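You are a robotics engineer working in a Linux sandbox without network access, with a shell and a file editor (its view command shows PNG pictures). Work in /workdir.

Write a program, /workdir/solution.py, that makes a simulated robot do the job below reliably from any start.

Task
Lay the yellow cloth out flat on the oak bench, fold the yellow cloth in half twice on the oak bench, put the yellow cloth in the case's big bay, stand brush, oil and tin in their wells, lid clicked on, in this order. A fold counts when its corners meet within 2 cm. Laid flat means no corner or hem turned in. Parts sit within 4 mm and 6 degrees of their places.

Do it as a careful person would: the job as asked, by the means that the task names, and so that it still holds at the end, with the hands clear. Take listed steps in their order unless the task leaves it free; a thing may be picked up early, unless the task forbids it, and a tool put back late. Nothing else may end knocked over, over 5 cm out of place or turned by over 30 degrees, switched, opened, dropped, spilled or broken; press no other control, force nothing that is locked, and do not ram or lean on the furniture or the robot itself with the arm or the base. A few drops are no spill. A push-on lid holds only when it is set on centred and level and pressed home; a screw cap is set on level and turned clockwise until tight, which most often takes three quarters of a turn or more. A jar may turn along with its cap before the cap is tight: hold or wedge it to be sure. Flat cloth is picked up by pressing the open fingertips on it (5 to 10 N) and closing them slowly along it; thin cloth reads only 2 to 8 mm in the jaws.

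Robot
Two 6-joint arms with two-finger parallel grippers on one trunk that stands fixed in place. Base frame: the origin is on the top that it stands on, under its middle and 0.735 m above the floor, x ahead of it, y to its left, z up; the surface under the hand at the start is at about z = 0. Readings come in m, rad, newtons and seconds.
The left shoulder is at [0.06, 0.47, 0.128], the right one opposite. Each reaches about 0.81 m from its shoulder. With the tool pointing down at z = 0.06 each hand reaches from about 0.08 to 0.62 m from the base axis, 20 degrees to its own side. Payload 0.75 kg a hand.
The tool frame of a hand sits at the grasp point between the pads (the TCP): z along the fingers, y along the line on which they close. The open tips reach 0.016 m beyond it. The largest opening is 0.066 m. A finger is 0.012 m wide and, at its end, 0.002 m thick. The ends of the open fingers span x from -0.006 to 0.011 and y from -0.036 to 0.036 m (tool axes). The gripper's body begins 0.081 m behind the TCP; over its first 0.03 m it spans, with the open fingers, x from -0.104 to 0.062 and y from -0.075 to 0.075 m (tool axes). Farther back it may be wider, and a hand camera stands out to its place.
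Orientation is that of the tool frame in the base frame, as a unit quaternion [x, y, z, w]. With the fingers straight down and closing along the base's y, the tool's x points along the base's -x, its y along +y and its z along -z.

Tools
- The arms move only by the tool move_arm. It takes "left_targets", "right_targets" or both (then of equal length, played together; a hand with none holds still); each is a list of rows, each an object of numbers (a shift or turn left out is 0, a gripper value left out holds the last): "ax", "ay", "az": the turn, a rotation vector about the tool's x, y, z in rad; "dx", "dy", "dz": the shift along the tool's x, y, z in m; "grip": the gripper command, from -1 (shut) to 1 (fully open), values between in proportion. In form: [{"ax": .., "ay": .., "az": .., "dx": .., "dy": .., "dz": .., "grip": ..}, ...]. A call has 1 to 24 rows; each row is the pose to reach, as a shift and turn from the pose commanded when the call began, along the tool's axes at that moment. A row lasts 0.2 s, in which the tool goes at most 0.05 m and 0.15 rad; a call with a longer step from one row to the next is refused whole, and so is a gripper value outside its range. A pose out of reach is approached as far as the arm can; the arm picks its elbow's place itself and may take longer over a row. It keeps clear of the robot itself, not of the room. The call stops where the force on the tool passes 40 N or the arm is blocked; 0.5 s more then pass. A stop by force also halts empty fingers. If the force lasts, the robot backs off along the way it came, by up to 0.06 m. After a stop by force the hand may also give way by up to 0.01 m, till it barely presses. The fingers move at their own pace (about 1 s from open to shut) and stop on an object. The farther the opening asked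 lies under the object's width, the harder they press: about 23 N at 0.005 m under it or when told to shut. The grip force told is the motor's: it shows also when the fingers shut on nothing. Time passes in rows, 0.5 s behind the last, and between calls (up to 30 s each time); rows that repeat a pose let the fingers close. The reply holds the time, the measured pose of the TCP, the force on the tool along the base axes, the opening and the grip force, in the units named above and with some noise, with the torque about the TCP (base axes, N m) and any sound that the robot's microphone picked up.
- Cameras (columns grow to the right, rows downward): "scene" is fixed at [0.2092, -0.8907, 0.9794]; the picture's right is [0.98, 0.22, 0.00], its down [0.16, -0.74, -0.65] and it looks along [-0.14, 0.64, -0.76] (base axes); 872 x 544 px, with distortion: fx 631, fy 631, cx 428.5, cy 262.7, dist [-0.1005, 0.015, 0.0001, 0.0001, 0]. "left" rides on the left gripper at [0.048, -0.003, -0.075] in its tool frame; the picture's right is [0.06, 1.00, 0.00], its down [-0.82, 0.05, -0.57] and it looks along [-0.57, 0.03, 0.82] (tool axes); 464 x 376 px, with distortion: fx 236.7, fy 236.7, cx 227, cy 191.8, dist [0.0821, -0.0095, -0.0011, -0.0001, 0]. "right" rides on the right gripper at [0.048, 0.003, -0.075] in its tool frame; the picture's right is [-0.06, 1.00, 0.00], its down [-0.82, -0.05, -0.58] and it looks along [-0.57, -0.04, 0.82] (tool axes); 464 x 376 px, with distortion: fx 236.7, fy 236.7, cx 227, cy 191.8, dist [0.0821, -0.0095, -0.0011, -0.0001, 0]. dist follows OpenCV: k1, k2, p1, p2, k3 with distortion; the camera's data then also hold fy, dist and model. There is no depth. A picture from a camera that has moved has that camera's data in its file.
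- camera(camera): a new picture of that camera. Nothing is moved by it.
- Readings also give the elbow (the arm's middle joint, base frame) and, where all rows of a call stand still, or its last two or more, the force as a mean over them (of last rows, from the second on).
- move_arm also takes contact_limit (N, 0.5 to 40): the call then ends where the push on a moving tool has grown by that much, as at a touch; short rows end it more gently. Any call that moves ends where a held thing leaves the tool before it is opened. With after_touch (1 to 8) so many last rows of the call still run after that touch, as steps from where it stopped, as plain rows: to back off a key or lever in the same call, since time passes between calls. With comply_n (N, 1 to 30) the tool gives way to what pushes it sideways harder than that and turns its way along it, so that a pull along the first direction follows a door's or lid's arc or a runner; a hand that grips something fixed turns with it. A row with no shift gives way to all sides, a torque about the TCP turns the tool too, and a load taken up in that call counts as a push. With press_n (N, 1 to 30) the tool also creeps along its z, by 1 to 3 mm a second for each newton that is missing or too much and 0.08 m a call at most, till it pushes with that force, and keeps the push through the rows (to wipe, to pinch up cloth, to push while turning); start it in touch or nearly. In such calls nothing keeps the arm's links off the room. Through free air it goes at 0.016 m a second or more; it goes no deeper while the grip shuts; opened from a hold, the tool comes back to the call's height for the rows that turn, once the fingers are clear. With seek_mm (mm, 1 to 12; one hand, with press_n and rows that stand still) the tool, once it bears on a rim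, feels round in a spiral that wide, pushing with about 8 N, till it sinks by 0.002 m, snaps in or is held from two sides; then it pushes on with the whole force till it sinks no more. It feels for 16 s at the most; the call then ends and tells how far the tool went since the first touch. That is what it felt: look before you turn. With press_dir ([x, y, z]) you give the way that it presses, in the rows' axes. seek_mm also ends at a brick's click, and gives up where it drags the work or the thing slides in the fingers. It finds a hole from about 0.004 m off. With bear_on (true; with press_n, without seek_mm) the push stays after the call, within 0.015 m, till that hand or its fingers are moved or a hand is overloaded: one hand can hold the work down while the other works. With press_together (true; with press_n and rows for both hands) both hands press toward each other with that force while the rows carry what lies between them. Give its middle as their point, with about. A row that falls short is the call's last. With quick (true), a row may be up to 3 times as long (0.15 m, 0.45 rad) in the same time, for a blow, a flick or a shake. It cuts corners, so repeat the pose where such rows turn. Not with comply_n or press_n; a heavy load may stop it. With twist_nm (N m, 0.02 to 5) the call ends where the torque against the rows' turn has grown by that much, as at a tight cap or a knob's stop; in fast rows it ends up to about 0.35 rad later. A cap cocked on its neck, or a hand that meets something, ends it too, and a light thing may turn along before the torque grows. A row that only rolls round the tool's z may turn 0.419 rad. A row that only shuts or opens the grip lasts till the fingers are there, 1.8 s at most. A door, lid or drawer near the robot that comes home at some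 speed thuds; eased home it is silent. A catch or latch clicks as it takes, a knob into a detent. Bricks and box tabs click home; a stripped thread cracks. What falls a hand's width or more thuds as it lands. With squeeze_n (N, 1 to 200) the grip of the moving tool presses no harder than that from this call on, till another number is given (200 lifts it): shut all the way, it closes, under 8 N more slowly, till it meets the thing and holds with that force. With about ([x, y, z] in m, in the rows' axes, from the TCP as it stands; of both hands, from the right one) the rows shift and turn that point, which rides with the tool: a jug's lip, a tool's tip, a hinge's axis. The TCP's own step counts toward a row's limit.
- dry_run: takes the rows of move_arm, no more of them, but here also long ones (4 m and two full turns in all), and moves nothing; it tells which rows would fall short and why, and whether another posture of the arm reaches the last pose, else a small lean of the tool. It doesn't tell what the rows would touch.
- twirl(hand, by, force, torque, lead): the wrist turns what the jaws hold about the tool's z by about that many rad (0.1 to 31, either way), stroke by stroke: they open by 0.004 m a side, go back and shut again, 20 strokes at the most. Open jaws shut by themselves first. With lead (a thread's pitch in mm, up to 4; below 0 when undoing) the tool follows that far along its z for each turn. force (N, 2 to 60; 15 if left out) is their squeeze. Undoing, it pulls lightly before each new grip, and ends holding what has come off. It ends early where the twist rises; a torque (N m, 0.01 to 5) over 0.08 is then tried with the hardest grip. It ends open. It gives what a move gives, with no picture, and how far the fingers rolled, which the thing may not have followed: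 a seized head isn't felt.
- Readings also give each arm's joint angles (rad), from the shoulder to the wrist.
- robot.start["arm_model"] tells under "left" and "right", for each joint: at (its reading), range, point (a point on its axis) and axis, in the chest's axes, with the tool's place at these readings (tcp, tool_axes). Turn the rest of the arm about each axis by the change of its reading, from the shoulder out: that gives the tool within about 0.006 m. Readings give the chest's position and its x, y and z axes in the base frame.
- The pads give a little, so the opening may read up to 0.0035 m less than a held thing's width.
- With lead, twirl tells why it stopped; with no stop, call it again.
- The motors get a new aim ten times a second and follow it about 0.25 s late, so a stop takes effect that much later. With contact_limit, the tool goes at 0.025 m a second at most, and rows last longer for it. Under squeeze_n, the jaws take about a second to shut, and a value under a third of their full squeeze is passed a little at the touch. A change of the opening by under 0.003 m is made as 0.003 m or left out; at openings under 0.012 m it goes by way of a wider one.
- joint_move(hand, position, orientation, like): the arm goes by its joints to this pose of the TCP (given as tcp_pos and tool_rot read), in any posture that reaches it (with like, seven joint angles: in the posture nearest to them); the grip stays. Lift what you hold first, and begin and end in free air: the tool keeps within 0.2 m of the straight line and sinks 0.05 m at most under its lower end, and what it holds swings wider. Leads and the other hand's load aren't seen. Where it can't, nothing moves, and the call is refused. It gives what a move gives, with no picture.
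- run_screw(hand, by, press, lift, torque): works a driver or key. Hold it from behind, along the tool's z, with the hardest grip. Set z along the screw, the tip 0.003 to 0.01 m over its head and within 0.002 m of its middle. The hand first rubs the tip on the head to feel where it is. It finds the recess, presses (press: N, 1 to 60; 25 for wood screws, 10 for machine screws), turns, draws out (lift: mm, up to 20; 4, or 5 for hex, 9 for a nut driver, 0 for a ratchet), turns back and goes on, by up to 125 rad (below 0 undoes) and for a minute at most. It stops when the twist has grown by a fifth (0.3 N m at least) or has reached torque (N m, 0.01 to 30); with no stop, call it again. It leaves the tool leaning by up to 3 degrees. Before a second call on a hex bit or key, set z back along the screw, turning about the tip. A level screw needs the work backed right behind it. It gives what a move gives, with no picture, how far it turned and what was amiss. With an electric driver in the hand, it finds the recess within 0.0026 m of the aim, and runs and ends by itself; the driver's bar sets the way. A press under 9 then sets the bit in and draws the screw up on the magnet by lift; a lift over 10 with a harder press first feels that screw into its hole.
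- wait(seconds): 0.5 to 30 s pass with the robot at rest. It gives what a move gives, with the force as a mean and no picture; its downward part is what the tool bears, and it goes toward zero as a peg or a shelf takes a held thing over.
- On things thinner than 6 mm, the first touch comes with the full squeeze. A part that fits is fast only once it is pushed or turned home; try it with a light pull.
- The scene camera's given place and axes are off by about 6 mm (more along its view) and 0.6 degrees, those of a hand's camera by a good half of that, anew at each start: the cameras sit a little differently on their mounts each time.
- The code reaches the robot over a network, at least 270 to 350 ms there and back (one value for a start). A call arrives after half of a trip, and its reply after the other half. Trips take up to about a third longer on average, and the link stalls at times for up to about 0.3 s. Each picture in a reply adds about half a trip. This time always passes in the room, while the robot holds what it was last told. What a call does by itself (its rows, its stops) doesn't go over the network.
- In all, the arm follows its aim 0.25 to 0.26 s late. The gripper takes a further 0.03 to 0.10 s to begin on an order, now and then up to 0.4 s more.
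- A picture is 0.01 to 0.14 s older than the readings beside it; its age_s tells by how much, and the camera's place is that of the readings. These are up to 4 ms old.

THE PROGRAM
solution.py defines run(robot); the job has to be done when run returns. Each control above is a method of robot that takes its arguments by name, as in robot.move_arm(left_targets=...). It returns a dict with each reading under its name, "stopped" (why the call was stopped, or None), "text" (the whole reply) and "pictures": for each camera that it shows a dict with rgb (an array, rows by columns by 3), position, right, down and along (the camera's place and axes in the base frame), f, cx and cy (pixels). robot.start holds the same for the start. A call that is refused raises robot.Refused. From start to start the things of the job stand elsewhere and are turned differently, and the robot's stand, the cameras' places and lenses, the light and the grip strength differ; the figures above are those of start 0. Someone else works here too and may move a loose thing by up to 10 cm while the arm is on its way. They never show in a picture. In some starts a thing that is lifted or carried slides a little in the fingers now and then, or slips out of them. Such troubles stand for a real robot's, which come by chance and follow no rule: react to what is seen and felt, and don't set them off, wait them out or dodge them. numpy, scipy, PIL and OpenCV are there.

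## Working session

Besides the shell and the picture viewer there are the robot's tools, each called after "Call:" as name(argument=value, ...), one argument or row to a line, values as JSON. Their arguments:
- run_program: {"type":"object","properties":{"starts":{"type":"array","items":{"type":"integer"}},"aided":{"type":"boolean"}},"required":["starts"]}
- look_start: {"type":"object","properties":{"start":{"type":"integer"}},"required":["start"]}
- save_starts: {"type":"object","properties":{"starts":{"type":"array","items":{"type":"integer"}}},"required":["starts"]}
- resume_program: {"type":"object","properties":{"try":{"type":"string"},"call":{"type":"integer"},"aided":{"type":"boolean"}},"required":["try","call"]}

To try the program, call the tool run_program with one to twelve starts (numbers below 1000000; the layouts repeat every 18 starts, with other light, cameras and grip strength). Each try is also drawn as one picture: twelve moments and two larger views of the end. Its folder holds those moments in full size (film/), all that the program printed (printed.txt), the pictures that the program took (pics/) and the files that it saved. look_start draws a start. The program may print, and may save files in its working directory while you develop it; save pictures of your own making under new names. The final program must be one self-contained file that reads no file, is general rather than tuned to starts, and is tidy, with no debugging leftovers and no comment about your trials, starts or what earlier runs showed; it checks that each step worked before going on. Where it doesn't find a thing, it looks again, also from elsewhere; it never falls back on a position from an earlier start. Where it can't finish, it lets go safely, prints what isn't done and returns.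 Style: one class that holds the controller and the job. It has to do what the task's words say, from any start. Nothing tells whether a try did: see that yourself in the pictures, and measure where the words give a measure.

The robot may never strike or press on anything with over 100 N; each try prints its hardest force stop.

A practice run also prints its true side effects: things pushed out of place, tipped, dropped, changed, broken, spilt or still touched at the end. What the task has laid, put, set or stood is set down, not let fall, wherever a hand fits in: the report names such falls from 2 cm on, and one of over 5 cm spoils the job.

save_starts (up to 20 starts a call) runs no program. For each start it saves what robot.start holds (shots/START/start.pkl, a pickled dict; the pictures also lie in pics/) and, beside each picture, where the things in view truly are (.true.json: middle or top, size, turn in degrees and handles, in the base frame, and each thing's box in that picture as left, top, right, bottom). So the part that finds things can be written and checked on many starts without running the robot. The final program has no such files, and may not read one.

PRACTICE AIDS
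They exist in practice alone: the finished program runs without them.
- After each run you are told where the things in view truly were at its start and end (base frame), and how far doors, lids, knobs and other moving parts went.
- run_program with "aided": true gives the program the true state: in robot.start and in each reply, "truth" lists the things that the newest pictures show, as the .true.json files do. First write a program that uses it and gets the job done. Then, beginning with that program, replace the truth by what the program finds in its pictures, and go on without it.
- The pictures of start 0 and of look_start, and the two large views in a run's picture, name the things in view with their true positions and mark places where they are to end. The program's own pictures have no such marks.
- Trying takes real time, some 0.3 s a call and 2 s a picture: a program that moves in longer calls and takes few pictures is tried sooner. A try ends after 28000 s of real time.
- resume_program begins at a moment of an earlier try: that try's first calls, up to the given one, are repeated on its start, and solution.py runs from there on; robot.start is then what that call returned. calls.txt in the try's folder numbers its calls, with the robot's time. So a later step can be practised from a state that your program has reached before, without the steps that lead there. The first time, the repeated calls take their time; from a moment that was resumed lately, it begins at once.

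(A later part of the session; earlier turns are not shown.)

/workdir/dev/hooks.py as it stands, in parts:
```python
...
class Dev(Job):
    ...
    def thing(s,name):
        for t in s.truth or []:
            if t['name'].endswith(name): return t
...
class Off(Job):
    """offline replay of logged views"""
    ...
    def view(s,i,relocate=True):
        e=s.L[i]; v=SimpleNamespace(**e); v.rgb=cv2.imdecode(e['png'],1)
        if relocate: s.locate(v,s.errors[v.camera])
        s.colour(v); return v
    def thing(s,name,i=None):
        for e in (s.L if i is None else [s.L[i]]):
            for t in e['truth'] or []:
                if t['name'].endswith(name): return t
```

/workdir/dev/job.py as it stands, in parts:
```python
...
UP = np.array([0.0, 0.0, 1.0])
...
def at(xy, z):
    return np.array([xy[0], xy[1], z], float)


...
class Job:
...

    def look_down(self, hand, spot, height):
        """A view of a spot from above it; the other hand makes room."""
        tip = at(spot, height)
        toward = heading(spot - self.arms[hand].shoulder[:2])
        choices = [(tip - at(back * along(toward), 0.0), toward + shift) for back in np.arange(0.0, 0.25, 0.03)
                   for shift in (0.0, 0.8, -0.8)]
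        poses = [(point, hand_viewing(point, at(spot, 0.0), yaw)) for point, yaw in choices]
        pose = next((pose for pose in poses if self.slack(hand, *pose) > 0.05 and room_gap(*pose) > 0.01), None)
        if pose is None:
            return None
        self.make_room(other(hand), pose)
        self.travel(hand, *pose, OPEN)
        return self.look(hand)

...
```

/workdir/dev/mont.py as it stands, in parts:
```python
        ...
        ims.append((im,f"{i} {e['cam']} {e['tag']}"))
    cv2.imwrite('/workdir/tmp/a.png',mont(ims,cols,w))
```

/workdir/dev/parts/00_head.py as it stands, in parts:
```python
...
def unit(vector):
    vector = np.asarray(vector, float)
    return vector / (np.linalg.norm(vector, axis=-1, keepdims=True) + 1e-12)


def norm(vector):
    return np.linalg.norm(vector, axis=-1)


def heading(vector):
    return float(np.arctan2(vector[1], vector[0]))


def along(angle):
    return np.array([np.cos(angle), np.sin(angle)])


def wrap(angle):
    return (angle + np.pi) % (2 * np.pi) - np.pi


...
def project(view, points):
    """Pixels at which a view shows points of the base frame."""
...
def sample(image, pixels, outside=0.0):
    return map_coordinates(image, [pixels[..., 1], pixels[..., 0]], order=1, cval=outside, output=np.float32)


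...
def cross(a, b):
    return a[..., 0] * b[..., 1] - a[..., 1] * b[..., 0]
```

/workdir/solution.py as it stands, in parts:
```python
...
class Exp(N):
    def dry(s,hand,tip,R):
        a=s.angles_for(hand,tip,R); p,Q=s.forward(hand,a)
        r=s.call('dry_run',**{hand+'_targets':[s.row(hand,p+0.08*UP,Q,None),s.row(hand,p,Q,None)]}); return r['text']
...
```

Call:
run_program(
  starts=[0,1,2,5,6,8,9,10,11,12,16,17],
  aided=true,
)

```text
start 0: the program crashed; ended at 68 s after 106 calls; force stops 0; side effects: none; picture: runs/049_start0/film.png
truly, at the start (base frame, m): yellow cloth middle [0.263, 0.084, 0.017], its own corners [[0.242, 0.12, 0.005], [0.179, 0.042, 0.001], [0.315, 0.001, 0.001], [0.354, 0.211, 0.001]], 30% lying open; oak bench top [0.225, 0.035, 0.0], turned -90.0 degrees; case's big bay top [0.287, -0.29, 0.005], turned -90.0 degrees; small wax tin middle [0.319, 0.235, 0.013], turned 169.0 degrees; small oil bottle middle [0.348, 0.383, 0.04], turned 137.0 degrees; round polish brush middle [0.129, 0.34, 0.032], turned -48.0 degrees; small wax tin lid middle [0.096, 0.184, 0.006], turned 71.0 degrees; small carton of corners middle [0.59, -0.481, 0.025], turned -86.0 degrees; small carton of zip pulls middle [0.59, -0.403, 0.029], turned -90.0 degrees; small carton of sliders middle [0.59, -0.325, 0.033], turned -93.0 degrees; care case middle [0.24, -0.29, 0.016], turned -90.0 degrees; small carton of toggles middle [0.59, 0.331, 0.025], turned -85.0 degrees; small carton of clasps middle [0.59, 0.409, 0.029], turned -93.0 degrees; small carton of strap ends middle [0.59, 0.487, 0.033], turned -91.0 degrees
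truly, at the end (base frame, m): yellow cloth middle [0.263, 0.084, 0.017], its own corners [[0.242, 0.12, 0.005], [0.179, 0.042, 0.001], [0.315, 0.001, 0.001], [0.354, 0.211, 0.001]], 30% lying open; oak bench top [0.225, 0.035, 0.0], turned -90.0 degrees; case's big bay top [0.287, -0.29, 0.005], turned -90.0 degrees; small wax tin middle [0.319, 0.235, 0.013], turned 169.0 degrees; small oil bottle middle [0.348, 0.383, 0.04], turned 137.0 degrees; round polish brush middle [0.129, 0.34, 0.032], turned -48.0 degrees; small wax tin lid middle [0.096, 0.184, 0.006], turned 71.0 degrees; care case middle [0.24, -0.29, 0.016], turned -90.0 degrees; small carton of strap ends middle [0.59, 0.487, 0.033], turned -91.0 degrees; small carton of clasps middle [0.59, 0.409, 0.029], turned -93.0 degrees; small carton of key rings middle [0.59, 0.565, 0.025], turned -86.0 degrees; small carton of toggles middle [0.59, 0.331, 0.025], turned -85.0 degrees
Traceback (most recent call last):
  File "solution.py", line 29, in run
    def run(robot): launch(Exp,robot)
                    ~~~~~~^^^^^^^^^^^
  File "/workdir/dev/hooks.py", line 64, in launch
    finally: s.finish()
             ~~~~~~~~^^
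  File "/workdir/dev/hooks.py", line 59, in finish
    pickle.dump(dict(views=s.views,state=d),open('log.pkl','wb')); s.say('END')
    ~~~~~~~~~~~^^^^^^^^^^^^^^^^^^^^^^^^^^^^^^^^^^^^^^^^^^^^^^^^^^
AttributeError: Can't get local object 'Exp.work.<locals>.<lambda>'

start 1: the program ran to its end; ended at 36 s after 26 calls; force stops 0; side effects: none; picture: runs/049_start1/film.png
truly, at the start (base frame, m): yellow cloth middle [0.249, 0.031, 0.011], its own corners [[0.173, 0.045, 0.001], [0.193, -0.045, 0.001], [0.315, -0.023, 0.004], [0.277, 0.191, 0.001]], 33% lying open; oak bench top [0.225, 0.035, 0.0], turned -90.0 degrees; case's big bay top [0.287, -0.29, 0.005], turned -90.0 degrees; small wax tin middle [0.006, 0.218, 0.013], turned -139.0 degrees; small oil bottle middle [0.153, 0.14, 0.04], turned -56.0 degrees; round polish brush middle [0.242, 0.228, 0.032], turned -42.0 degrees; small wax tin lid middle [0.231, 0.431, 0.006], turned 65.0 degrees; small carton of corners middle [0.59, -0.481, 0.025], turned -86.0 degrees; small carton of zip pulls middle [0.59, -0.403, 0.029], turned -90.0 degrees; small carton of sliders middle [0.59, -0.325, 0.033], turned -93.0 degrees; care case middle [0.24, -0.29, 0.016], turned -90.0 degrees; small carton of toggles middle [0.59, 0.331, 0.025], turned -85.0 degrees; small carton of clasps middle [0.59, 0.409, 0.029], turned -93.0 degrees; small carton of strap ends middle [0.59, 0.487, 0.033], turned -91.0 degrees
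truly, at the end (base frame, m): yellow cloth middle [0.249, 0.031, 0.011], its own corners [[0.173, 0.045, 0.001], [0.193, -0.045, 0.001], [0.315, -0.023, 0.004], [0.277, 0.191, 0.001]], 33% lying open; oak bench top [0.225, 0.035, 0.0], turned -90.0 degrees; case's big bay top [0.287, -0.29, 0.005], turned -90.0 degrees; small wax tin middle [0.006, 0.218, 0.013], turned -139.0 degrees; small oil bottle middle [0.153, 0.14, 0.04], turned -56.0 degrees; round polish brush middle [0.242, 0.228, 0.032], turned -42.0 degrees; small wax tin lid middle [0.231, 0.431, 0.006], turned 65.0 degrees; small carton of corners middle [0.59, -0.481, 0.025], turned -86.0 degrees; small carton of zip pulls middle [0.59, -0.403, 0.029], turned -90.0 degrees; small carton of clasps middle [0.59, 0.409, 0.029], turned -93.0 degrees; small carton of strap ends middle [0.59, 0.487, 0.033], turned -91.0 degrees; small carton of toggles middle [0.59, 0.331, 0.025], turned -85.0 degrees; small carton of sliders middle [0.59, -0.325, 0.033], turned -93.0 degrees; small carton of key rings middle [0.59, 0.565, 0.025], turned -86.0 degrees; care case middle [0.24, -0.29, 0.016], turned -90.0 degrees

start 2: the program ran to its end; ended at 37 s after 26 calls; force stops 0; side effects: none; picture: runs/049_start2/film.png
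truly, at the start (base frame, m): yellow cloth middle [0.191, 0.071, 0.016], its own corners [[0.175, 0.096, 0.001], [0.123, 0.018, 0.001], [0.254, -0.007, 0.001], [0.268, 0.199, 0.002]], 30% lying open; case's big bay top [0.287, -0.29, 0.005], turned -90.0 degrees; small wax tin middle [0.169, 0.306, 0.013], turned -39.0 degrees; small oil bottle middle [0.013, 0.286, 0.04], turned 151.0 degrees; round polish brush middle [0.383, 0.238, 0.032], turned 80.0 degrees; small wax tin lid middle [0.306, 0.433, 0.006], turned -13.0 degrees; small carton of corners middle [0.59, -0.481, 0.025], turned -86.0 degrees; small carton of zip pulls middle [0.59, -0.403, 0.029], turned -90.0 degrees; small carton of sliders middle [0.59, -0.325, 0.033], turned -93.0 degrees; small carton of clasps middle [0.59, 0.409, 0.029], turned -93.0 degrees; small carton of toggles middle [0.59, 0.331, 0.025], turned -85.0 degrees; small carton of strap ends middle [0.59, 0.487, 0.033], turned -91.0 degrees; care case middle [0.24, -0.29, 0.016], turned -90.0 degrees; small carton of key rings middle [0.59, 0.565, 0.025], turned -86.0 degrees
truly, at the end (base frame, m): yellow cloth middle [0.191, 0.071, 0.016], its own corners [[0.175, 0.096, 0.001], [0.123, 0.018, 0.001], [0.254, -0.007, 0.001], [0.268, 0.199, 0.002]], 30% lying open; case's big bay top [0.287, -0.29, 0.005], turned -90.0 degrees; small wax tin middle [0.169, 0.306, 0.013], turned -39.0 degrees; small oil bottle middle [0.013, 0.286, 0.04], turned 151.0 degrees; round polish brush middle [0.383, 0.238, 0.032], turned 80.0 degrees; small wax tin lid middle [0.306, 0.433, 0.006], turned -13.0 degrees; small carton of clasps middle [0.59, 0.409, 0.029], turned -93.0 degrees; small carton of strap ends middle [0.59, 0.487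, 0.033], turned -91.0 degrees; small carton of corners middle [0.59, -0.481, 0.025], turned -86.0 degrees; small carton of toggles middle [0.59, 0.331, 0.025], turned -85.0 degrees; small carton of key rings middle [0.59, 0.565, 0.025], turned -86.0 degrees; small carton of zip pulls middle [0.59, -0.403, 0.029], turned -90.0 degrees; small carton of sliders middle [0.59, -0.325, 0.033], turned -93.0 degrees; care case middle [0.24, -0.29, 0.016], turned -90.0 degrees

start 5: the program ran to its end; ended at 34 s after 26 calls; force stops 0; side effects: none; picture: runs/049_start5/film.png
truly, at the start (base frame, m): yellow cloth middle [0.269, 0.05, 0.014], its own corners [[0.238, 0.076, 0.001], [0.211, -0.003, 0.001], [0.359, 0.028, 0.001], [0.29, 0.2, 0.002]], 33% lying open; case's big bay top [0.287, -0.29, 0.005], turned -90.0 degrees; small wax tin middle [0.04, 0.143, 0.013], turned -170.0 degrees; small oil bottle middle [0.092, 0.254, 0.04], turned -79.0 degrees; round polish brush middle [0.123, 0.165, 0.032], turned 13.0 degrees; small wax tin lid middle [0.352, 0.395, 0.006], turned 38.0 degrees; small carton of corners middle [0.59, -0.481, 0.025], turned -86.0 degrees; small carton of zip pulls middle [0.59, -0.403, 0.029], turned -90.0 degrees; small carton of sliders middle [0.59, -0.325, 0.033], turned -93.0 degrees; small carton of toggles middle [0.59, 0.331, 0.025], turned -85.0 degrees; care case middle [0.24, -0.29, 0.016], turned -90.0 degrees; small carton of clasps middle [0.59, 0.409, 0.029], turned -93.0 degrees; small carton of strap ends middle [0.59, 0.487, 0.033], turned -91.0 degrees
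truly, at the end (base frame, m): yellow cloth middle [0.269, 0.05, 0.014], its own corners [[0.238, 0.076, 0.001], [0.211, -0.003, 0.001], [0.359, 0.028, 0.001], [0.29, 0.2, 0.002]], 33% lying open; small wax tin middle [0.04, 0.143, 0.013], turned -170.0 degrees; small oil bottle middle [0.092, 0.254, 0.04], turned -79.0 degrees; round polish brush middle [0.123, 0.165, 0.032], turned 13.0 degrees; small wax tin lid middle [0.352, 0.395, 0.006], turned 38.0 degrees; small carton of clasps middle [0.59, 0.409, 0.029], turned -93.0 degrees; small carton of toggles middle [0.59, 0.331, 0.025], turned -85.0 degrees; small carton of strap ends middle [0.59, 0.487, 0.033], turned -91.0 degrees; small carton of key rings middle [0.59, 0.565, 0.025], turned -86.0 degrees; small carton of zip pulls middle [0.59, -0.403, 0.029], turned -90.0 degrees; small carton of sliders middle [0.59, -0.325, 0.033], turned -93.0 degrees; care case middle [0.24, -0.29, 0.016], turned -90.0 degrees

start 6: the program ran to its end; ended at 38 s after 26 calls; force stops 0; side effects: none; picture: runs/049_start6/film.png
truly, at the start (base frame, m): yellow cloth middle [0.309, 0.033, 0.013], its own corners [[0.282, 0.065, 0.001], [0.224, -0.008, 0.001], [0.347, -0.029, 0.001], [0.393, 0.16, 0.001]], 32% lying open; oak bench top [0.225, 0.035, 0.0], turned -90.0 degrees; small wax tin middle [0.09, 0.083, 0.013], turned -143.0 degrees; small oil bottle middle [0.367, 0.392, 0.04], turned -118.0 degrees; round polish brush middle [0.249, 0.447, 0.032], turned -102.0 degrees; small wax tin lid middle [0.169, 0.206, 0.006], turned -66.0 degrees; small carton of corners middle [0.59, -0.481, 0.025], turned -86.0 degrees; small carton of zip pulls middle [0.59, -0.403, 0.029],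 turned -90.0 degrees; small carton of sliders middle [0.59, -0.325, 0.033], turned -93.0 degrees; small carton of toggles middle [0.59, 0.331, 0.025], turned -85.0 degrees; care case middle [0.24, -0.29, 0.016], turned -90.0 degrees; small carton of clasps middle [0.59, 0.409, 0.029], turned -93.0 degrees; small carton of strap ends middle [0.59, 0.487, 0.033], turned -91.0 degrees
truly, at the end (base frame, m): yellow cloth middle [0.309, 0.033, 0.013], its own corners [[0.282, 0.065, 0.001], [0.224, -0.008, 0.001], [0.347, -0.029, 0.001], [0.393, 0.16, 0.001]], 32% lying open; oak bench top [0.225, 0.035, 0.0], turned -90.0 degrees; case's big bay top [0.287, -0.29, 0.005], turned -90.0 degrees; small wax tin middle [0.09, 0.083, 0.013], turned -143.0 degrees; small oil bottle middle [0.367, 0.392, 0.04], turned -118.0 degrees; round polish brush middle [0.249, 0.447, 0.032], turned -102.0 degrees; small wax tin lid middle [0.169, 0.206, 0.006], turned -66.0 degrees; small carton of corners middle [0.59, -0.481, 0.025], turned -86.0 degrees; small carton of zip pulls middle [0.59, -0.403, 0.029], turned -90.0 degrees; small carton of sliders middle [0.59, -0.325, 0.033], turned -93.0 degrees; care case middle [0.24, -0.29, 0.016], turned -90.0 degrees; small carton of toggles middle [0.59, 0.331, 0.025], turned -85.0 degrees

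start 8: the program ran to its end; ended at 108 s after 63 calls; force stops 0; side effects: none; picture: runs/049_start8/film.png
truly, at the start (base frame, m): yellow cloth middle [0.224, 0.049, 0.014], its own corners [[0.177, 0.051, 0.001], [0.182, -0.042, 0.001], [0.294, 0.039, 0.001], [0.223, 0.197, 0.033]], 34% lying open; case's big bay top [0.287, -0.29, 0.005], turned -90.0 degrees; small wax tin middle [0.216, 0.214, 0.013], turned 43.0 degrees; small oil bottle middle [0.116, 0.186, 0.04], turned 18.0 degrees; round polish brush middle [0.38, 0.422, 0.032], turned -7.0 degrees; small wax tin lid middle [0.303, 0.369, 0.006], turned -85.0 degrees; small carton of toggles middle [0.59, 0.331, 0.025], turned -85.0 degrees; small carton of clasps middle [0.59, 0.409, 0.029], turned -93.0 degrees; small carton of corners middle [0.59, -0.481, 0.025], turned -86.0 degrees; small carton of zip pulls middle [0.59, -0.403, 0.029], turned -90.0 degrees; small carton of strap ends middle [0.59, 0.487, 0.033], turned -91.0 degrees; small carton of sliders middle [0.59, -0.325, 0.033], turned -93.0 degrees; care case middle [0.24, -0.29, 0.016], turned -90.0 degrees; small carton of key rings middle [0.59, 0.565, 0.025], turned -86.0 degrees
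truly, at the end (base frame, m): yellow cloth middle [0.224, 0.049, 0.014], its own corners [[0.177, 0.051, 0.001], [0.182, -0.042, 0.001], [0.294, 0.039, 0.001], [0.223, 0.197, 0.033]], 34% lying open; case's big bay top [0.287, -0.29, 0.005], turned -90.0 degrees; small wax tin middle [0.216, 0.214, 0.013], turned 43.0 degrees; small oil bottle middle [0.116, 0.186, 0.04], turned 18.0 degrees; round polish brush middle [0.38, 0.422, 0.032], turned -7.0 degrees; small wax tin lid middle [0.303, 0.369, 0.006], turned -85.0 degrees; small carton of clasps middle [0.59, 0.409, 0.029], turned -93.0 degrees; small carton of toggles middle [0.59, 0.331, 0.025], turned -85.0 degrees; small carton of corners middle [0.59, -0.481, 0.025], turned -86.0 degrees; small carton of strap ends middle [0.59, 0.487, 0.033], turned -91.0 degrees; small carton of zip pulls middle [0.59, -0.403, 0.029], turned -90.0 degrees; small carton of key rings middle [0.59, 0.565, 0.025], turned -86.0 degrees; small carton of sliders middle [0.59, -0.325, 0.033], turned -93.0 degrees; care case middle [0.24, -0.29, 0.016], turned -90.0 degrees

start 9: the program ran to its end; ended at 112 s after 63 calls; force stops 0; side effects: none; picture: runs/049_start9/film.png
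truly, at the start (base frame, m): yellow cloth middle [0.219, 0.029, 0.017], its own corners [[0.166, 0.058, 0.001], [0.142, -0.066, 0.007], [0.296, -0.007, 0.001], [0.281, 0.181, 0.001]], 37% lying open; oak bench top [0.225, 0.035, 0.0], turned -90.0 degrees; case's big bay top [0.287, -0.29, 0.005], turned -90.0 degrees; small wax tin middle [0.379, 0.227, 0.013], turned -161.0 degrees; small oil bottle middle [0.161, 0.368, 0.04], turned 134.0 degrees; round polish brush middle [0.117, 0.259, 0.032], turned 60.0 degrees; small wax tin lid middle [0.209, 0.193, 0.006], turned -87.0 degrees; small carton of corners middle [0.59, -0.481, 0.025], turned -86.0 degrees; small carton of zip pulls middle [0.59, -0.403, 0.029], turned -90.0 degrees; small carton of sliders middle [0.59, -0.325, 0.033], turned -93.0 degrees; care case middle [0.24, -0.29, 0.016], turned -90.0 degrees; small carton of toggles middle [0.59, 0.331, 0.025], turned -85.0 degrees
truly, at the end (base frame, m): yellow cloth middle [0.219, 0.029, 0.017], its own corners [[0.166, 0.058, 0.001], [0.142, -0.066, 0.007], [0.296, -0.007, 0.001], [0.281, 0.181, 0.001]], 37% lying open; oak bench top [0.225, 0.035, 0.0], turned -90.0 degrees; case's big bay top [0.287, -0.29, 0.005], turned -90.0 degrees; small wax tin middle [0.379, 0.227, 0.013], turned -161.0 degrees; small oil bottle middle [0.161, 0.368, 0.04], turned 134.0 degrees; round polish brush middle [0.117, 0.259, 0.032], turned 60.0 degrees; small wax tin lid middle [0.209, 0.193, 0.006], turned -87.0 degrees; small carton of corners middle [0.59, -0.481, 0.025], turned -86.0 degrees; small carton of zip pulls middle [0.59, -0.403, 0.029], turned -90.0 degrees; small carton of sliders middle [0.59, -0.325, 0.033], turned -93.0 degrees;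 small carton of toggles middle [0.59, 0.331, 0.025], turned -85.0 degrees; care case middle [0.24, -0.29, 0.016], turned -90.0 degrees; small carton of clasps middle [0.59, 0.409, 0.029], turned -93.0 degrees

start 10: the program ran to its end; ended at 114 s after 63 calls; force stops 0; side effects: none; picture: runs/049_start10/film.png
truly, at the start (base frame, m): yellow cloth middle [0.237, 0.038, 0.014], its own corners [[0.213, 0.06, 0.001], [0.175, -0.023, 0.001], [0.283, -0.038, 0.004], [0.299, 0.182, 0.001]], 31% lying open; oak bench top [0.225, 0.035, 0.0], turned -90.0 degrees; case's big bay top [0.287, -0.29, 0.005], turned -90.0 degrees; small wax tin middle [0.194, 0.485, 0.013], turned 169.0 degrees; small oil bottle middle [0.456, 0.225, 0.04], turned -51.0 degrees; round polish brush middle [0.377, 0.348, 0.032], turned -132.0 degrees; small wax tin lid middle [0.128, 0.203, 0.006], turned -17.0 degrees; small carton of corners middle [0.59, -0.481, 0.025], turned -86.0 degrees; small carton of zip pulls middle [0.59, -0.403, 0.029], turned -90.0 degrees; small carton of sliders middle [0.59, -0.325, 0.033], turned -93.0 degrees; small carton of clasps middle [0.59, 0.409, 0.029], turned -93.0 degrees; small carton of toggles middle [0.59, 0.331, 0.025], turned -85.0 degrees; small carton of strap ends middle [0.59, 0.487, 0.033], turned -91.0 degrees; care case middle [0.24, -0.29, 0.016], turned -90.0 degrees; small carton of key rings middle [0.59, 0.565, 0.025], turned -86.0 degrees
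truly, at the end (base frame, m): yellow cloth middle [0.237, 0.038, 0.014], its own corners [[0.213, 0.06, 0.001], [0.175, -0.023, 0.001], [0.283, -0.038, 0.004], [0.299, 0.182, 0.001]], 31% lying open; oak bench top [0.225, 0.035, 0.0], turned -90.0 degrees; case's big bay top [0.287, -0.29, 0.005], turned -90.0 degrees; small wax tin middle [0.194, 0.485, 0.013], turned 169.0 degrees; small oil bottle middle [0.456, 0.225, 0.04], turned -51.0 degrees; round polish brush middle [0.377, 0.348, 0.032], turned -132.0 degrees; small wax tin lid middle [0.128, 0.203, 0.006], turned -17.0 degrees; small carton of corners middle [0.59, -0.481, 0.025], turned -86.0 degrees; small carton of zip pulls middle [0.59, -0.403, 0.029], turned -90.0 degrees; small carton of sliders middle [0.59, -0.325, 0.033], turned -93.0 degrees; care case middle [0.24, -0.29, 0.016], turned -90.0 degrees

start 11: the program ran to its end; ended at 111 s after 63 calls; force stops 0; side effects: none; picture: runs/049_start11/film.png
truly, at the start (base frame, m): yellow cloth middle [0.262, 0.014, 0.014], its own corners [[0.227, 0.037, 0.001], [0.194, -0.055, 0.001], [0.356, -0.072, 0.001], [0.321, 0.162, 0.001]], 34% lying open; oak bench top [0.225, 0.035, 0.0], turned -90.0 degrees; case's big bay top [0.287, -0.29, 0.005], turned -90.0 degrees; small wax tin middle [0.248, 0.258, 0.013], turned -9.0 degrees; small oil bottle middle [0.001, 0.182, 0.04], turned 151.0 degrees; round polish brush middle [0.134, 0.104, 0.032], turned 6.0 degrees; small wax tin lid middle [0.45, 0.129, 0.006], turned -77.0 degrees; small carton of corners middle [0.59, -0.481, 0.025], turned -86.0 degrees; small carton of zip pulls middle [0.59, -0.403, 0.029], turned -90.0 degrees; small carton of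 sliders middle [0.59, -0.325, 0.033], turned -93.0 degrees; care case middle [0.24, -0.29, 0.016], turned -90.0 degrees; small carton of toggles middle [0.59, 0.331, 0.025], turned -85.0 degrees; small carton of clasps middle [0.59, 0.409, 0.029], turned -93.0 degrees
truly, at the end (base frame, m): yellow cloth middle [0.262, 0.014, 0.014], its own corners [[0.227, 0.037, 0.001], [0.194, -0.055, 0.001], [0.356, -0.072, 0.001], [0.321, 0.162, 0.001]], 34% lying open; oak bench top [0.225, 0.035, 0.0], turned -90.0 degrees; case's big bay top [0.287, -0.29, 0.005], turned -90.0 degrees; small wax tin middle [0.248, 0.258, 0.013], turned -9.0 degrees; small oil bottle middle [0.001, 0.182, 0.04], turned 151.0 degrees; round polish brush middle [0.134, 0.104, 0.032], turned 6.0 degrees; small wax tin lid middle [0.45, 0.129, 0.006], turned -77.0 degrees; small carton of toggles middle [0.59, 0.331, 0.025], turned -85.0 degrees; small carton of corners middle [0.59, -0.481, 0.025], turned -86.0 degrees; small carton of clasps middle [0.59, 0.409, 0.029], turned -93.0 degrees; small carton of zip pulls middle [0.59, -0.403, 0.029], turned -90.0 degrees; small carton of sliders middle [0.59, -0.325, 0.033], turned -93.0 degrees; small carton of strap ends middle [0.59, 0.487, 0.033], turned -91.0 degrees; care case middle [0.24, -0.29, 0.016], turned -90.0 degrees

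start 12: the program ran to its end; ended at 109 s after 63 calls; force stops 0; side effects: none; picture: runs/049_start12/film.png
truly, at the start (base frame, m): yellow cloth middle [0.286, 0.046, 0.013], its own corners [[0.247, 0.059, 0.001], [0.229, -0.032, 0.001], [0.37, -0.006, 0.001], [0.307, 0.205, 0.001]], 35% lying open; oak bench top [0.225, 0.035, 0.0], turned -90.0 degrees; case's big bay top [0.287, -0.29, 0.005], turned -90.0 degrees; small wax tin middle [0.012, 0.25, 0.013], turned 136.0 degrees; small oil bottle middle [0.212, 0.328, 0.04], turned 148.0 degrees; round polish brush middle [0.36, 0.214, 0.032], turned 44.0 degrees; small wax tin lid middle [0.218, 0.407, 0.006], turned -63.0 degrees; small carton of corners middle [0.59, -0.481, 0.025], turned -86.0 degrees; small carton of zip pulls middle [0.59, -0.403, 0.029], turned -90.0 degrees; small carton of sliders middle [0.59, -0.325, 0.033], turned -93.0 degrees; care case middle [0.24, -0.29, 0.016], turned -90.0 degrees; small carton of toggles middle [0.59, 0.331, 0.025], turned -85.0 degrees
truly, at the end (base frame, m): yellow cloth middle [0.286, 0.046, 0.013], its own corners [[0.247, 0.059, 0.001], [0.229, -0.032, 0.001], [0.37, -0.006, 0.001], [0.307, 0.205, 0.001]], 35% lying open; oak bench top [0.225, 0.035, 0.0], turned -90.0 degrees; case's big bay top [0.287, -0.29, 0.005], turned -90.0 degrees; small wax tin middle [0.012, 0.25, 0.013], turned 136.0 degrees; small oil bottle middle [0.212, 0.328, 0.04], turned 148.0 degrees; round polish brush middle [0.36, 0.214, 0.032], turned 44.0 degrees; small wax tin lid middle [0.218, 0.407, 0.006], turned -63.0 degrees; small carton of corners middle [0.59, -0.481, 0.025], turned -86.0 degrees; small carton of zip pulls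 middle [0.59, -0.403, 0.029], turned -90.0 degrees; small carton of sliders middle [0.59, -0.325, 0.033], turned -93.0 degrees; small carton of clasps middle [0.59, 0.409, 0.029], turned -93.0 degrees; small carton of strap ends middle [0.59, 0.487, 0.033], turned -91.0 degrees; small carton of toggles middle [0.59, 0.331, 0.025], turned -85.0 degrees; small carton of key rings middle [0.59, 0.565, 0.025], turned -86.0 degrees; care case middle [0.24, -0.29, 0.016], turned -90.0 degrees

start 16: the program ran to its end; ended at 108 s after 63 calls; force stops 0; side effects: none; picture: runs/049_start16/film.png
truly, at the start (base frame, m): yellow cloth middle [0.207, 0.034, 0.018], its own corners [[0.17, 0.054, 0.001], [0.142, -0.036, 0.001], [0.284, -0.022, 0.001], [0.258, 0.148, 0.001]], 29% lying open; oak bench top [0.225, 0.035, 0.0], turned -90.0 degrees; case's big bay top [0.287, -0.29, 0.005], turned -90.0 degrees; small wax tin middle [0.412, 0.4, 0.013], turned 70.0 degrees; small oil bottle middle [0.214, 0.296, 0.04], turned 73.0 degrees; round polish brush middle [0.236, 0.213, 0.032], turned -108.0 degrees; small wax tin lid middle [0.378, 0.292, 0.006], turned 43.0 degrees; small carton of corners middle [0.59, -0.481, 0.025], turned -86.0 degrees; small carton of zip pulls middle [0.59, -0.403, 0.029], turned -90.0 degrees; small carton of sliders middle [0.59, -0.325, 0.033], turned -93.0 degrees; care case middle [0.24, -0.29, 0.016], turned -90.0 degrees; small carton of toggles middle [0.59, 0.331, 0.025], turned -85.0 degrees; small carton of clasps middle [0.59, 0.409, 0.029], turned -93.0 degrees
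truly, at the end (base frame, m): yellow cloth middle [0.207, 0.034, 0.018], its own corners [[0.17, 0.054, 0.001], [0.142, -0.036, 0.001], [0.284, -0.022, 0.001], [0.258, 0.148, 0.001]], 29% lying open; oak bench top [0.225, 0.035, 0.0], turned -90.0 degrees; case's big bay top [0.287, -0.29, 0.005], turned -90.0 degrees; small wax tin middle [0.412, 0.4, 0.013], turned 70.0 degrees; small oil bottle middle [0.214, 0.296, 0.04], turned 73.0 degrees; round polish brush middle [0.236, 0.213, 0.032], turned -108.0 degrees; small wax tin lid middle [0.378, 0.292, 0.006], turned 43.0 degrees; small carton of toggles middle [0.59, 0.331, 0.025], turned -85.0 degrees; small carton of clasps middle [0.59, 0.409, 0.029], turned -93.0 degrees; small carton of strap ends middle [0.59, 0.487, 0.033], turned -91.0 degrees; small carton of corners middle [0.59, -0.481, 0.025], turned -86.0 degrees; small carton of zip pulls middle [0.59, -0.403, 0.029], turned -90.0 degrees; small carton of key rings middle [0.59, 0.565, 0.025], turned -86.0 degrees; small carton of sliders middle [0.59, -0.325, 0.033], turned -93.0 degrees; care case middle [0.24, -0.29, 0.016], turned -90.0 degrees

start 17: the program ran to its end; ended at 108 s after 63 calls; force stops 0; side effects: none; picture: runs/049_start17/film.png
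truly, at the start (base frame, m): yellow cloth middle [0.214, 0.026, 0.017], its own corners [[0.172, 0.055, 0.001], [0.147, -0.029, 0.001], [0.288, 0.006, 0.001], [0.263, 0.172, 0.001]], 31% lying open; oak bench top [0.225, 0.035, 0.0], turned -90.0 degrees; case's big bay top [0.287, -0.29, 0.005], turned -90.0 degrees; small wax tin middle [0.193, 0.395, 0.013], turned -166.0 degrees; small oil bottle middle [0.345, 0.344, 0.04], turned -14.0 degrees; round polish brush middle [0.406, 0.202, 0.032], turned 122.0 degrees; small wax tin lid middle [0.09, 0.212, 0.006], turned -169.0 degrees; small carton of corners middle [0.59, -0.481, 0.025], turned -86.0 degrees; small carton of zip pulls middle [0.59, -0.403, 0.029], turned -90.0 degrees; small carton of sliders middle [0.59, -0.325, 0.033], turned -93.0 degrees; care case middle [0.24, -0.29, 0.016], turned -90.0 degrees; small carton of toggles middle [0.59, 0.331, 0.025], turned -85.0 degrees; small carton of clasps middle [0.59, 0.409, 0.029], turned -93.0 degrees
truly, at the end (base frame, m): yellow cloth middle [0.214, 0.026, 0.017], its own corners [[0.172, 0.055, 0.001], [0.147, -0.029, 0.001], [0.288, 0.006, 0.001], [0.263, 0.172, 0.001]], 31% lying open; oak bench top [0.225, 0.035, 0.0], turned -90.0 degrees; case's big bay top [0.287, -0.29, 0.005], turned -90.0 degrees; small wax tin middle [0.193, 0.395, 0.013], turned -166.0 degrees; small oil bottle middle [0.345, 0.344, 0.04], turned -14.0 degrees; round polish brush middle [0.406, 0.202, 0.032], turned 122.0 degrees; small wax tin lid middle [0.09, 0.212, 0.006], turned -169.0 degrees; small carton of corners middle [0.59, -0.481, 0.025], turned -86.0 degrees; small carton of zip pulls middle [0.59, -0.403, 0.029], turned -90.0 degrees; small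 carton of sliders middle [0.59, -0.325, 0.033], turned -93.0 degrees; care case middle [0.24, -0.29, 0.016], turned -90.0 degrees
```

```bash
cd /workdir; for d in runs/049_*; do echo $d; grep "! \[\|NOPLAN\|tight\|Error\|no truth" $d/log.txt | cut -c1-200 | head -5; done; cd dev; python3 - <<'E'
from hooks import *
for k,(tip,R,t) in enumerate(pickle.load(open('/workdir/runs/049_start0/dry.pkl','rb'))):
    if k%13==0: print('\nz',round(tip[2],3),'tilt',round(R[:,2]@at(-unit(R[:2,0]),0),2),end=': ')
    import re; m=re.search(r'short by ([\d.]+) m',t)
    print(f"{wrap(heading(-R[:,0])-1)+1:.1f}:{'ok' if not m else m.group(1)[2:]+('B' if 'body' in t else 'J')}",end=' ')
print(t)
E
```

```text
runs/049_start0
runs/049_start1
runs/049_start10
runs/049_start11
runs/049_start12
runs/049_start16
runs/049_start17
runs/049_start2
runs/049_start5
runs/049_start6
runs/049_start8
runs/049_start9

z 0.045 tilt 0.0: -1.4:036B -1.0:039B -0.6:04B -0.2:043B 0.2:042B 0.6:044B 1.0:ok 1.4:ok 1.8:042B 2.2:042B 2.6:04B 3.0:039B 3.4:041B 
z 0.045 tilt -0.15: -1.4:035B -1.0:039B -0.6:042B -0.2:043B 0.2:044B 0.6:043B 1.0:ok 1.4:ok 1.8:041B 2.2:043B 2.6:042B 3.0:039B 3.4:041B 
z 0.045 tilt 0.15: -1.4:036B -1.0:039B -0.6:042B -0.2:043B 0.2:044B 0.6:044B 1.0:007B 1.4:012B 1.8:042B 2.2:043B 2.6:042B 3.0:039B 3.4:041B 
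z 0.025 tilt 0.0: -1.4:057B -1.0:061B -0.6:061B -0.2:062B 0.2:062B 0.6:062B 1.0:004B 1.4:014B 1.8:062B 2.2:063B 2.6:061B 3.0:061B 3.4:061B 
z 0.025 tilt -0.15: -1.4:055B -1.0:061B -0.6:062B -0.2:062B 0.2:064B 0.6:061B 1.0:ok 1.4:ok 1.8:061B 2.2:062B 2.6:062B 3.0:061B 3.4:061B 
z 0.025 tilt 0.15: -1.4:057B -1.0:061B -0.6:062B -0.2:064B 0.2:064B 0.6:064B 1.0:032B 1.4:034B 1.8:062B 2.2:062B 2.6:062B 3.0:061B 3.4:061B right hand would fall short: row 2 (row 2: the arm would meet the robot's body; short by 0.061 m and 0.0 rad; no clear posture reaches the last pose from here)
```

```bash
cd /workdir/dev
cat > tcol.py <<'E'
from hooks import *
FULL={'brush':'brush','oil':'bottle','tin':'wax tin','lid':'lid'}
RUNS=[f'049_start{k}' for k in (1,2,5,6,8,9,10,11,12,16,17)]
if __name__=='__main__':
  for run in RUNS:
    o=Off(run); out=run[9:]
    idx={e['tag']:i for i,e in enumerate(o.L)}
    def val(tag,name,off):
        v=o.view(idx[tag]); t=o.thing(FULL[name],idx[tag]); f=at(t['centre'],0); w=unit(at((v.pos-f)[:2],0))
        P=np.array([f+w*a+np.cross(UP,w)*b+z*UP for a,b,z in off]); px=project(v,P)
        return ' %5.2f,%5.2f,%4.2f'%tuple(np.median(sample(m,px)) for m in (v.redness,v.yellowness,v.light))
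    ring=lambda r,z:[(r*np.cos(a),r*np.sin(a),z) for a in np.arange(12)*np.pi/6]
    out+=' wax'+val('tin0.05','tin',ring(.012,.025))+' blue'+val('lid0.05','lid',ring(.018,.012))+' cap'+val('oil0.05','oil',ring(.003,.08))+' amber'+val('oil0.05','oil',[(.011,b,.056) for b in(-.007,0,.007)])
    v=o.view(idx['look_down']-1); m=(v.yellowness-v.redness)>.34; out+=' cloth %.2f,%.2f'%(np.median(v.redness[m]),np.median(v.yellowness[m]))
    print(out)
E
python3 tcol.py; python3 - <<'E'
from tcol import *
from mont import mont
rows=[]
for run in RUNS:
    o=Off(run)
    for i,e in enumerate(o.L):
        if e['tag'].startswith('brush'):
            v=o.view(i); p=np.array(o.thing('brush',i)['centre']); u,w=project(v,p); r=int(0.045/norm(p-v.pos)*237)
            rows.append((cv2.resize(cv2.getRectSubPix(v.rgb,(2*r,2*r),(float(u),float(w)))[...,::-1],(200,200),interpolation=cv2.INTER_CUBIC),f'{run[9:]} {np.degrees(np.arccos(unit(v.pos-at(p,0))[2])):.0f}'))
o=Off('049_start12')
for i,e in enumerate(o.L):
    if e['tag']=='look_down': rows.append((o.view(i).rgb[...,::-1],''))
a=np.vstack([np.hstack([cv2.putText(im,t,(4,16),0,.5,(0,255,255),1) for im,t in rows[k:k+8]]) for k in (0,8)])
b=np.hstack([r[0] for r in rows[-3:]]); b=cv2.resize(b,(1600,int(376*1600/b.shape[1])))
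cv2.imwrite('/workdir/tmp/a.png',np.vstack([a,b]))
E
```

```text
1 wax -0.13, 0.13,1.51 blue -0.50,-0.62,0.62 cap -0.26,-0.34,0.32 amber  0.29, 0.93,0.43 cloth -0.07,0.70
2 wax -0.11, 0.10,1.53 blue -0.37,-0.45,0.81 cap -0.23,-0.30,0.32 amber  0.26, 0.91,0.69 cloth -0.05,0.72
5 wax -0.12, 0.15,1.48 blue -0.28,-0.36,0.72 cap -0.20,-0.24,0.26 amber -0.04,-0.03,0.71 cloth -0.06,0.72
6 wax -0.12, 0.14,1.43 blue -0.40,-0.52,0.59 cap -0.23,-0.30,0.31 amber  0.27, 0.97,0.51 cloth -0.06,0.72
8 wax -0.10, 0.21,1.45 blue -0.37,-0.46,0.82 cap -0.25,-0.31,0.32 amber  0.32, 0.86,0.41 cloth -0.05,0.76
9 wax -0.11, 0.22,1.51 blue -0.38,-0.51,0.71 cap -0.28,-0.38,0.50 amber  0.28, 0.76,0.42 cloth -0.06,0.72
10 wax -0.11, 0.20,1.56 blue -0.36,-0.52,0.83 cap -0.22,-0.32,0.33 amber  0.27, 0.85,0.63 cloth -0.07,0.68
11 wax -0.11, 0.16,1.39 blue -0.45,-0.57,0.61 cap -0.24,-0.36,0.41 amber  0.29, 0.68,0.43 cloth -0.05,0.69
12 wax -0.13, 0.11,1.43 blue -0.34,-0.43,0.89 cap -0.10,-0.17,0.24 amber -0.10,-0.09,0.75 cloth -0.06,0.70
16 wax -0.09, 0.22,1.43 blue -0.42,-0.54,0.64 cap -0.24,-0.36,0.39 amber  0.31, 0.69,0.41 cloth -0.09,0.55
17 wax -0.12, 0.20,1.56 blue -0.32,-0.42,0.98 cap -0.08,-0.14,0.21 amber -0.18,-0.19,1.38 cloth -0.06,0.75
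```

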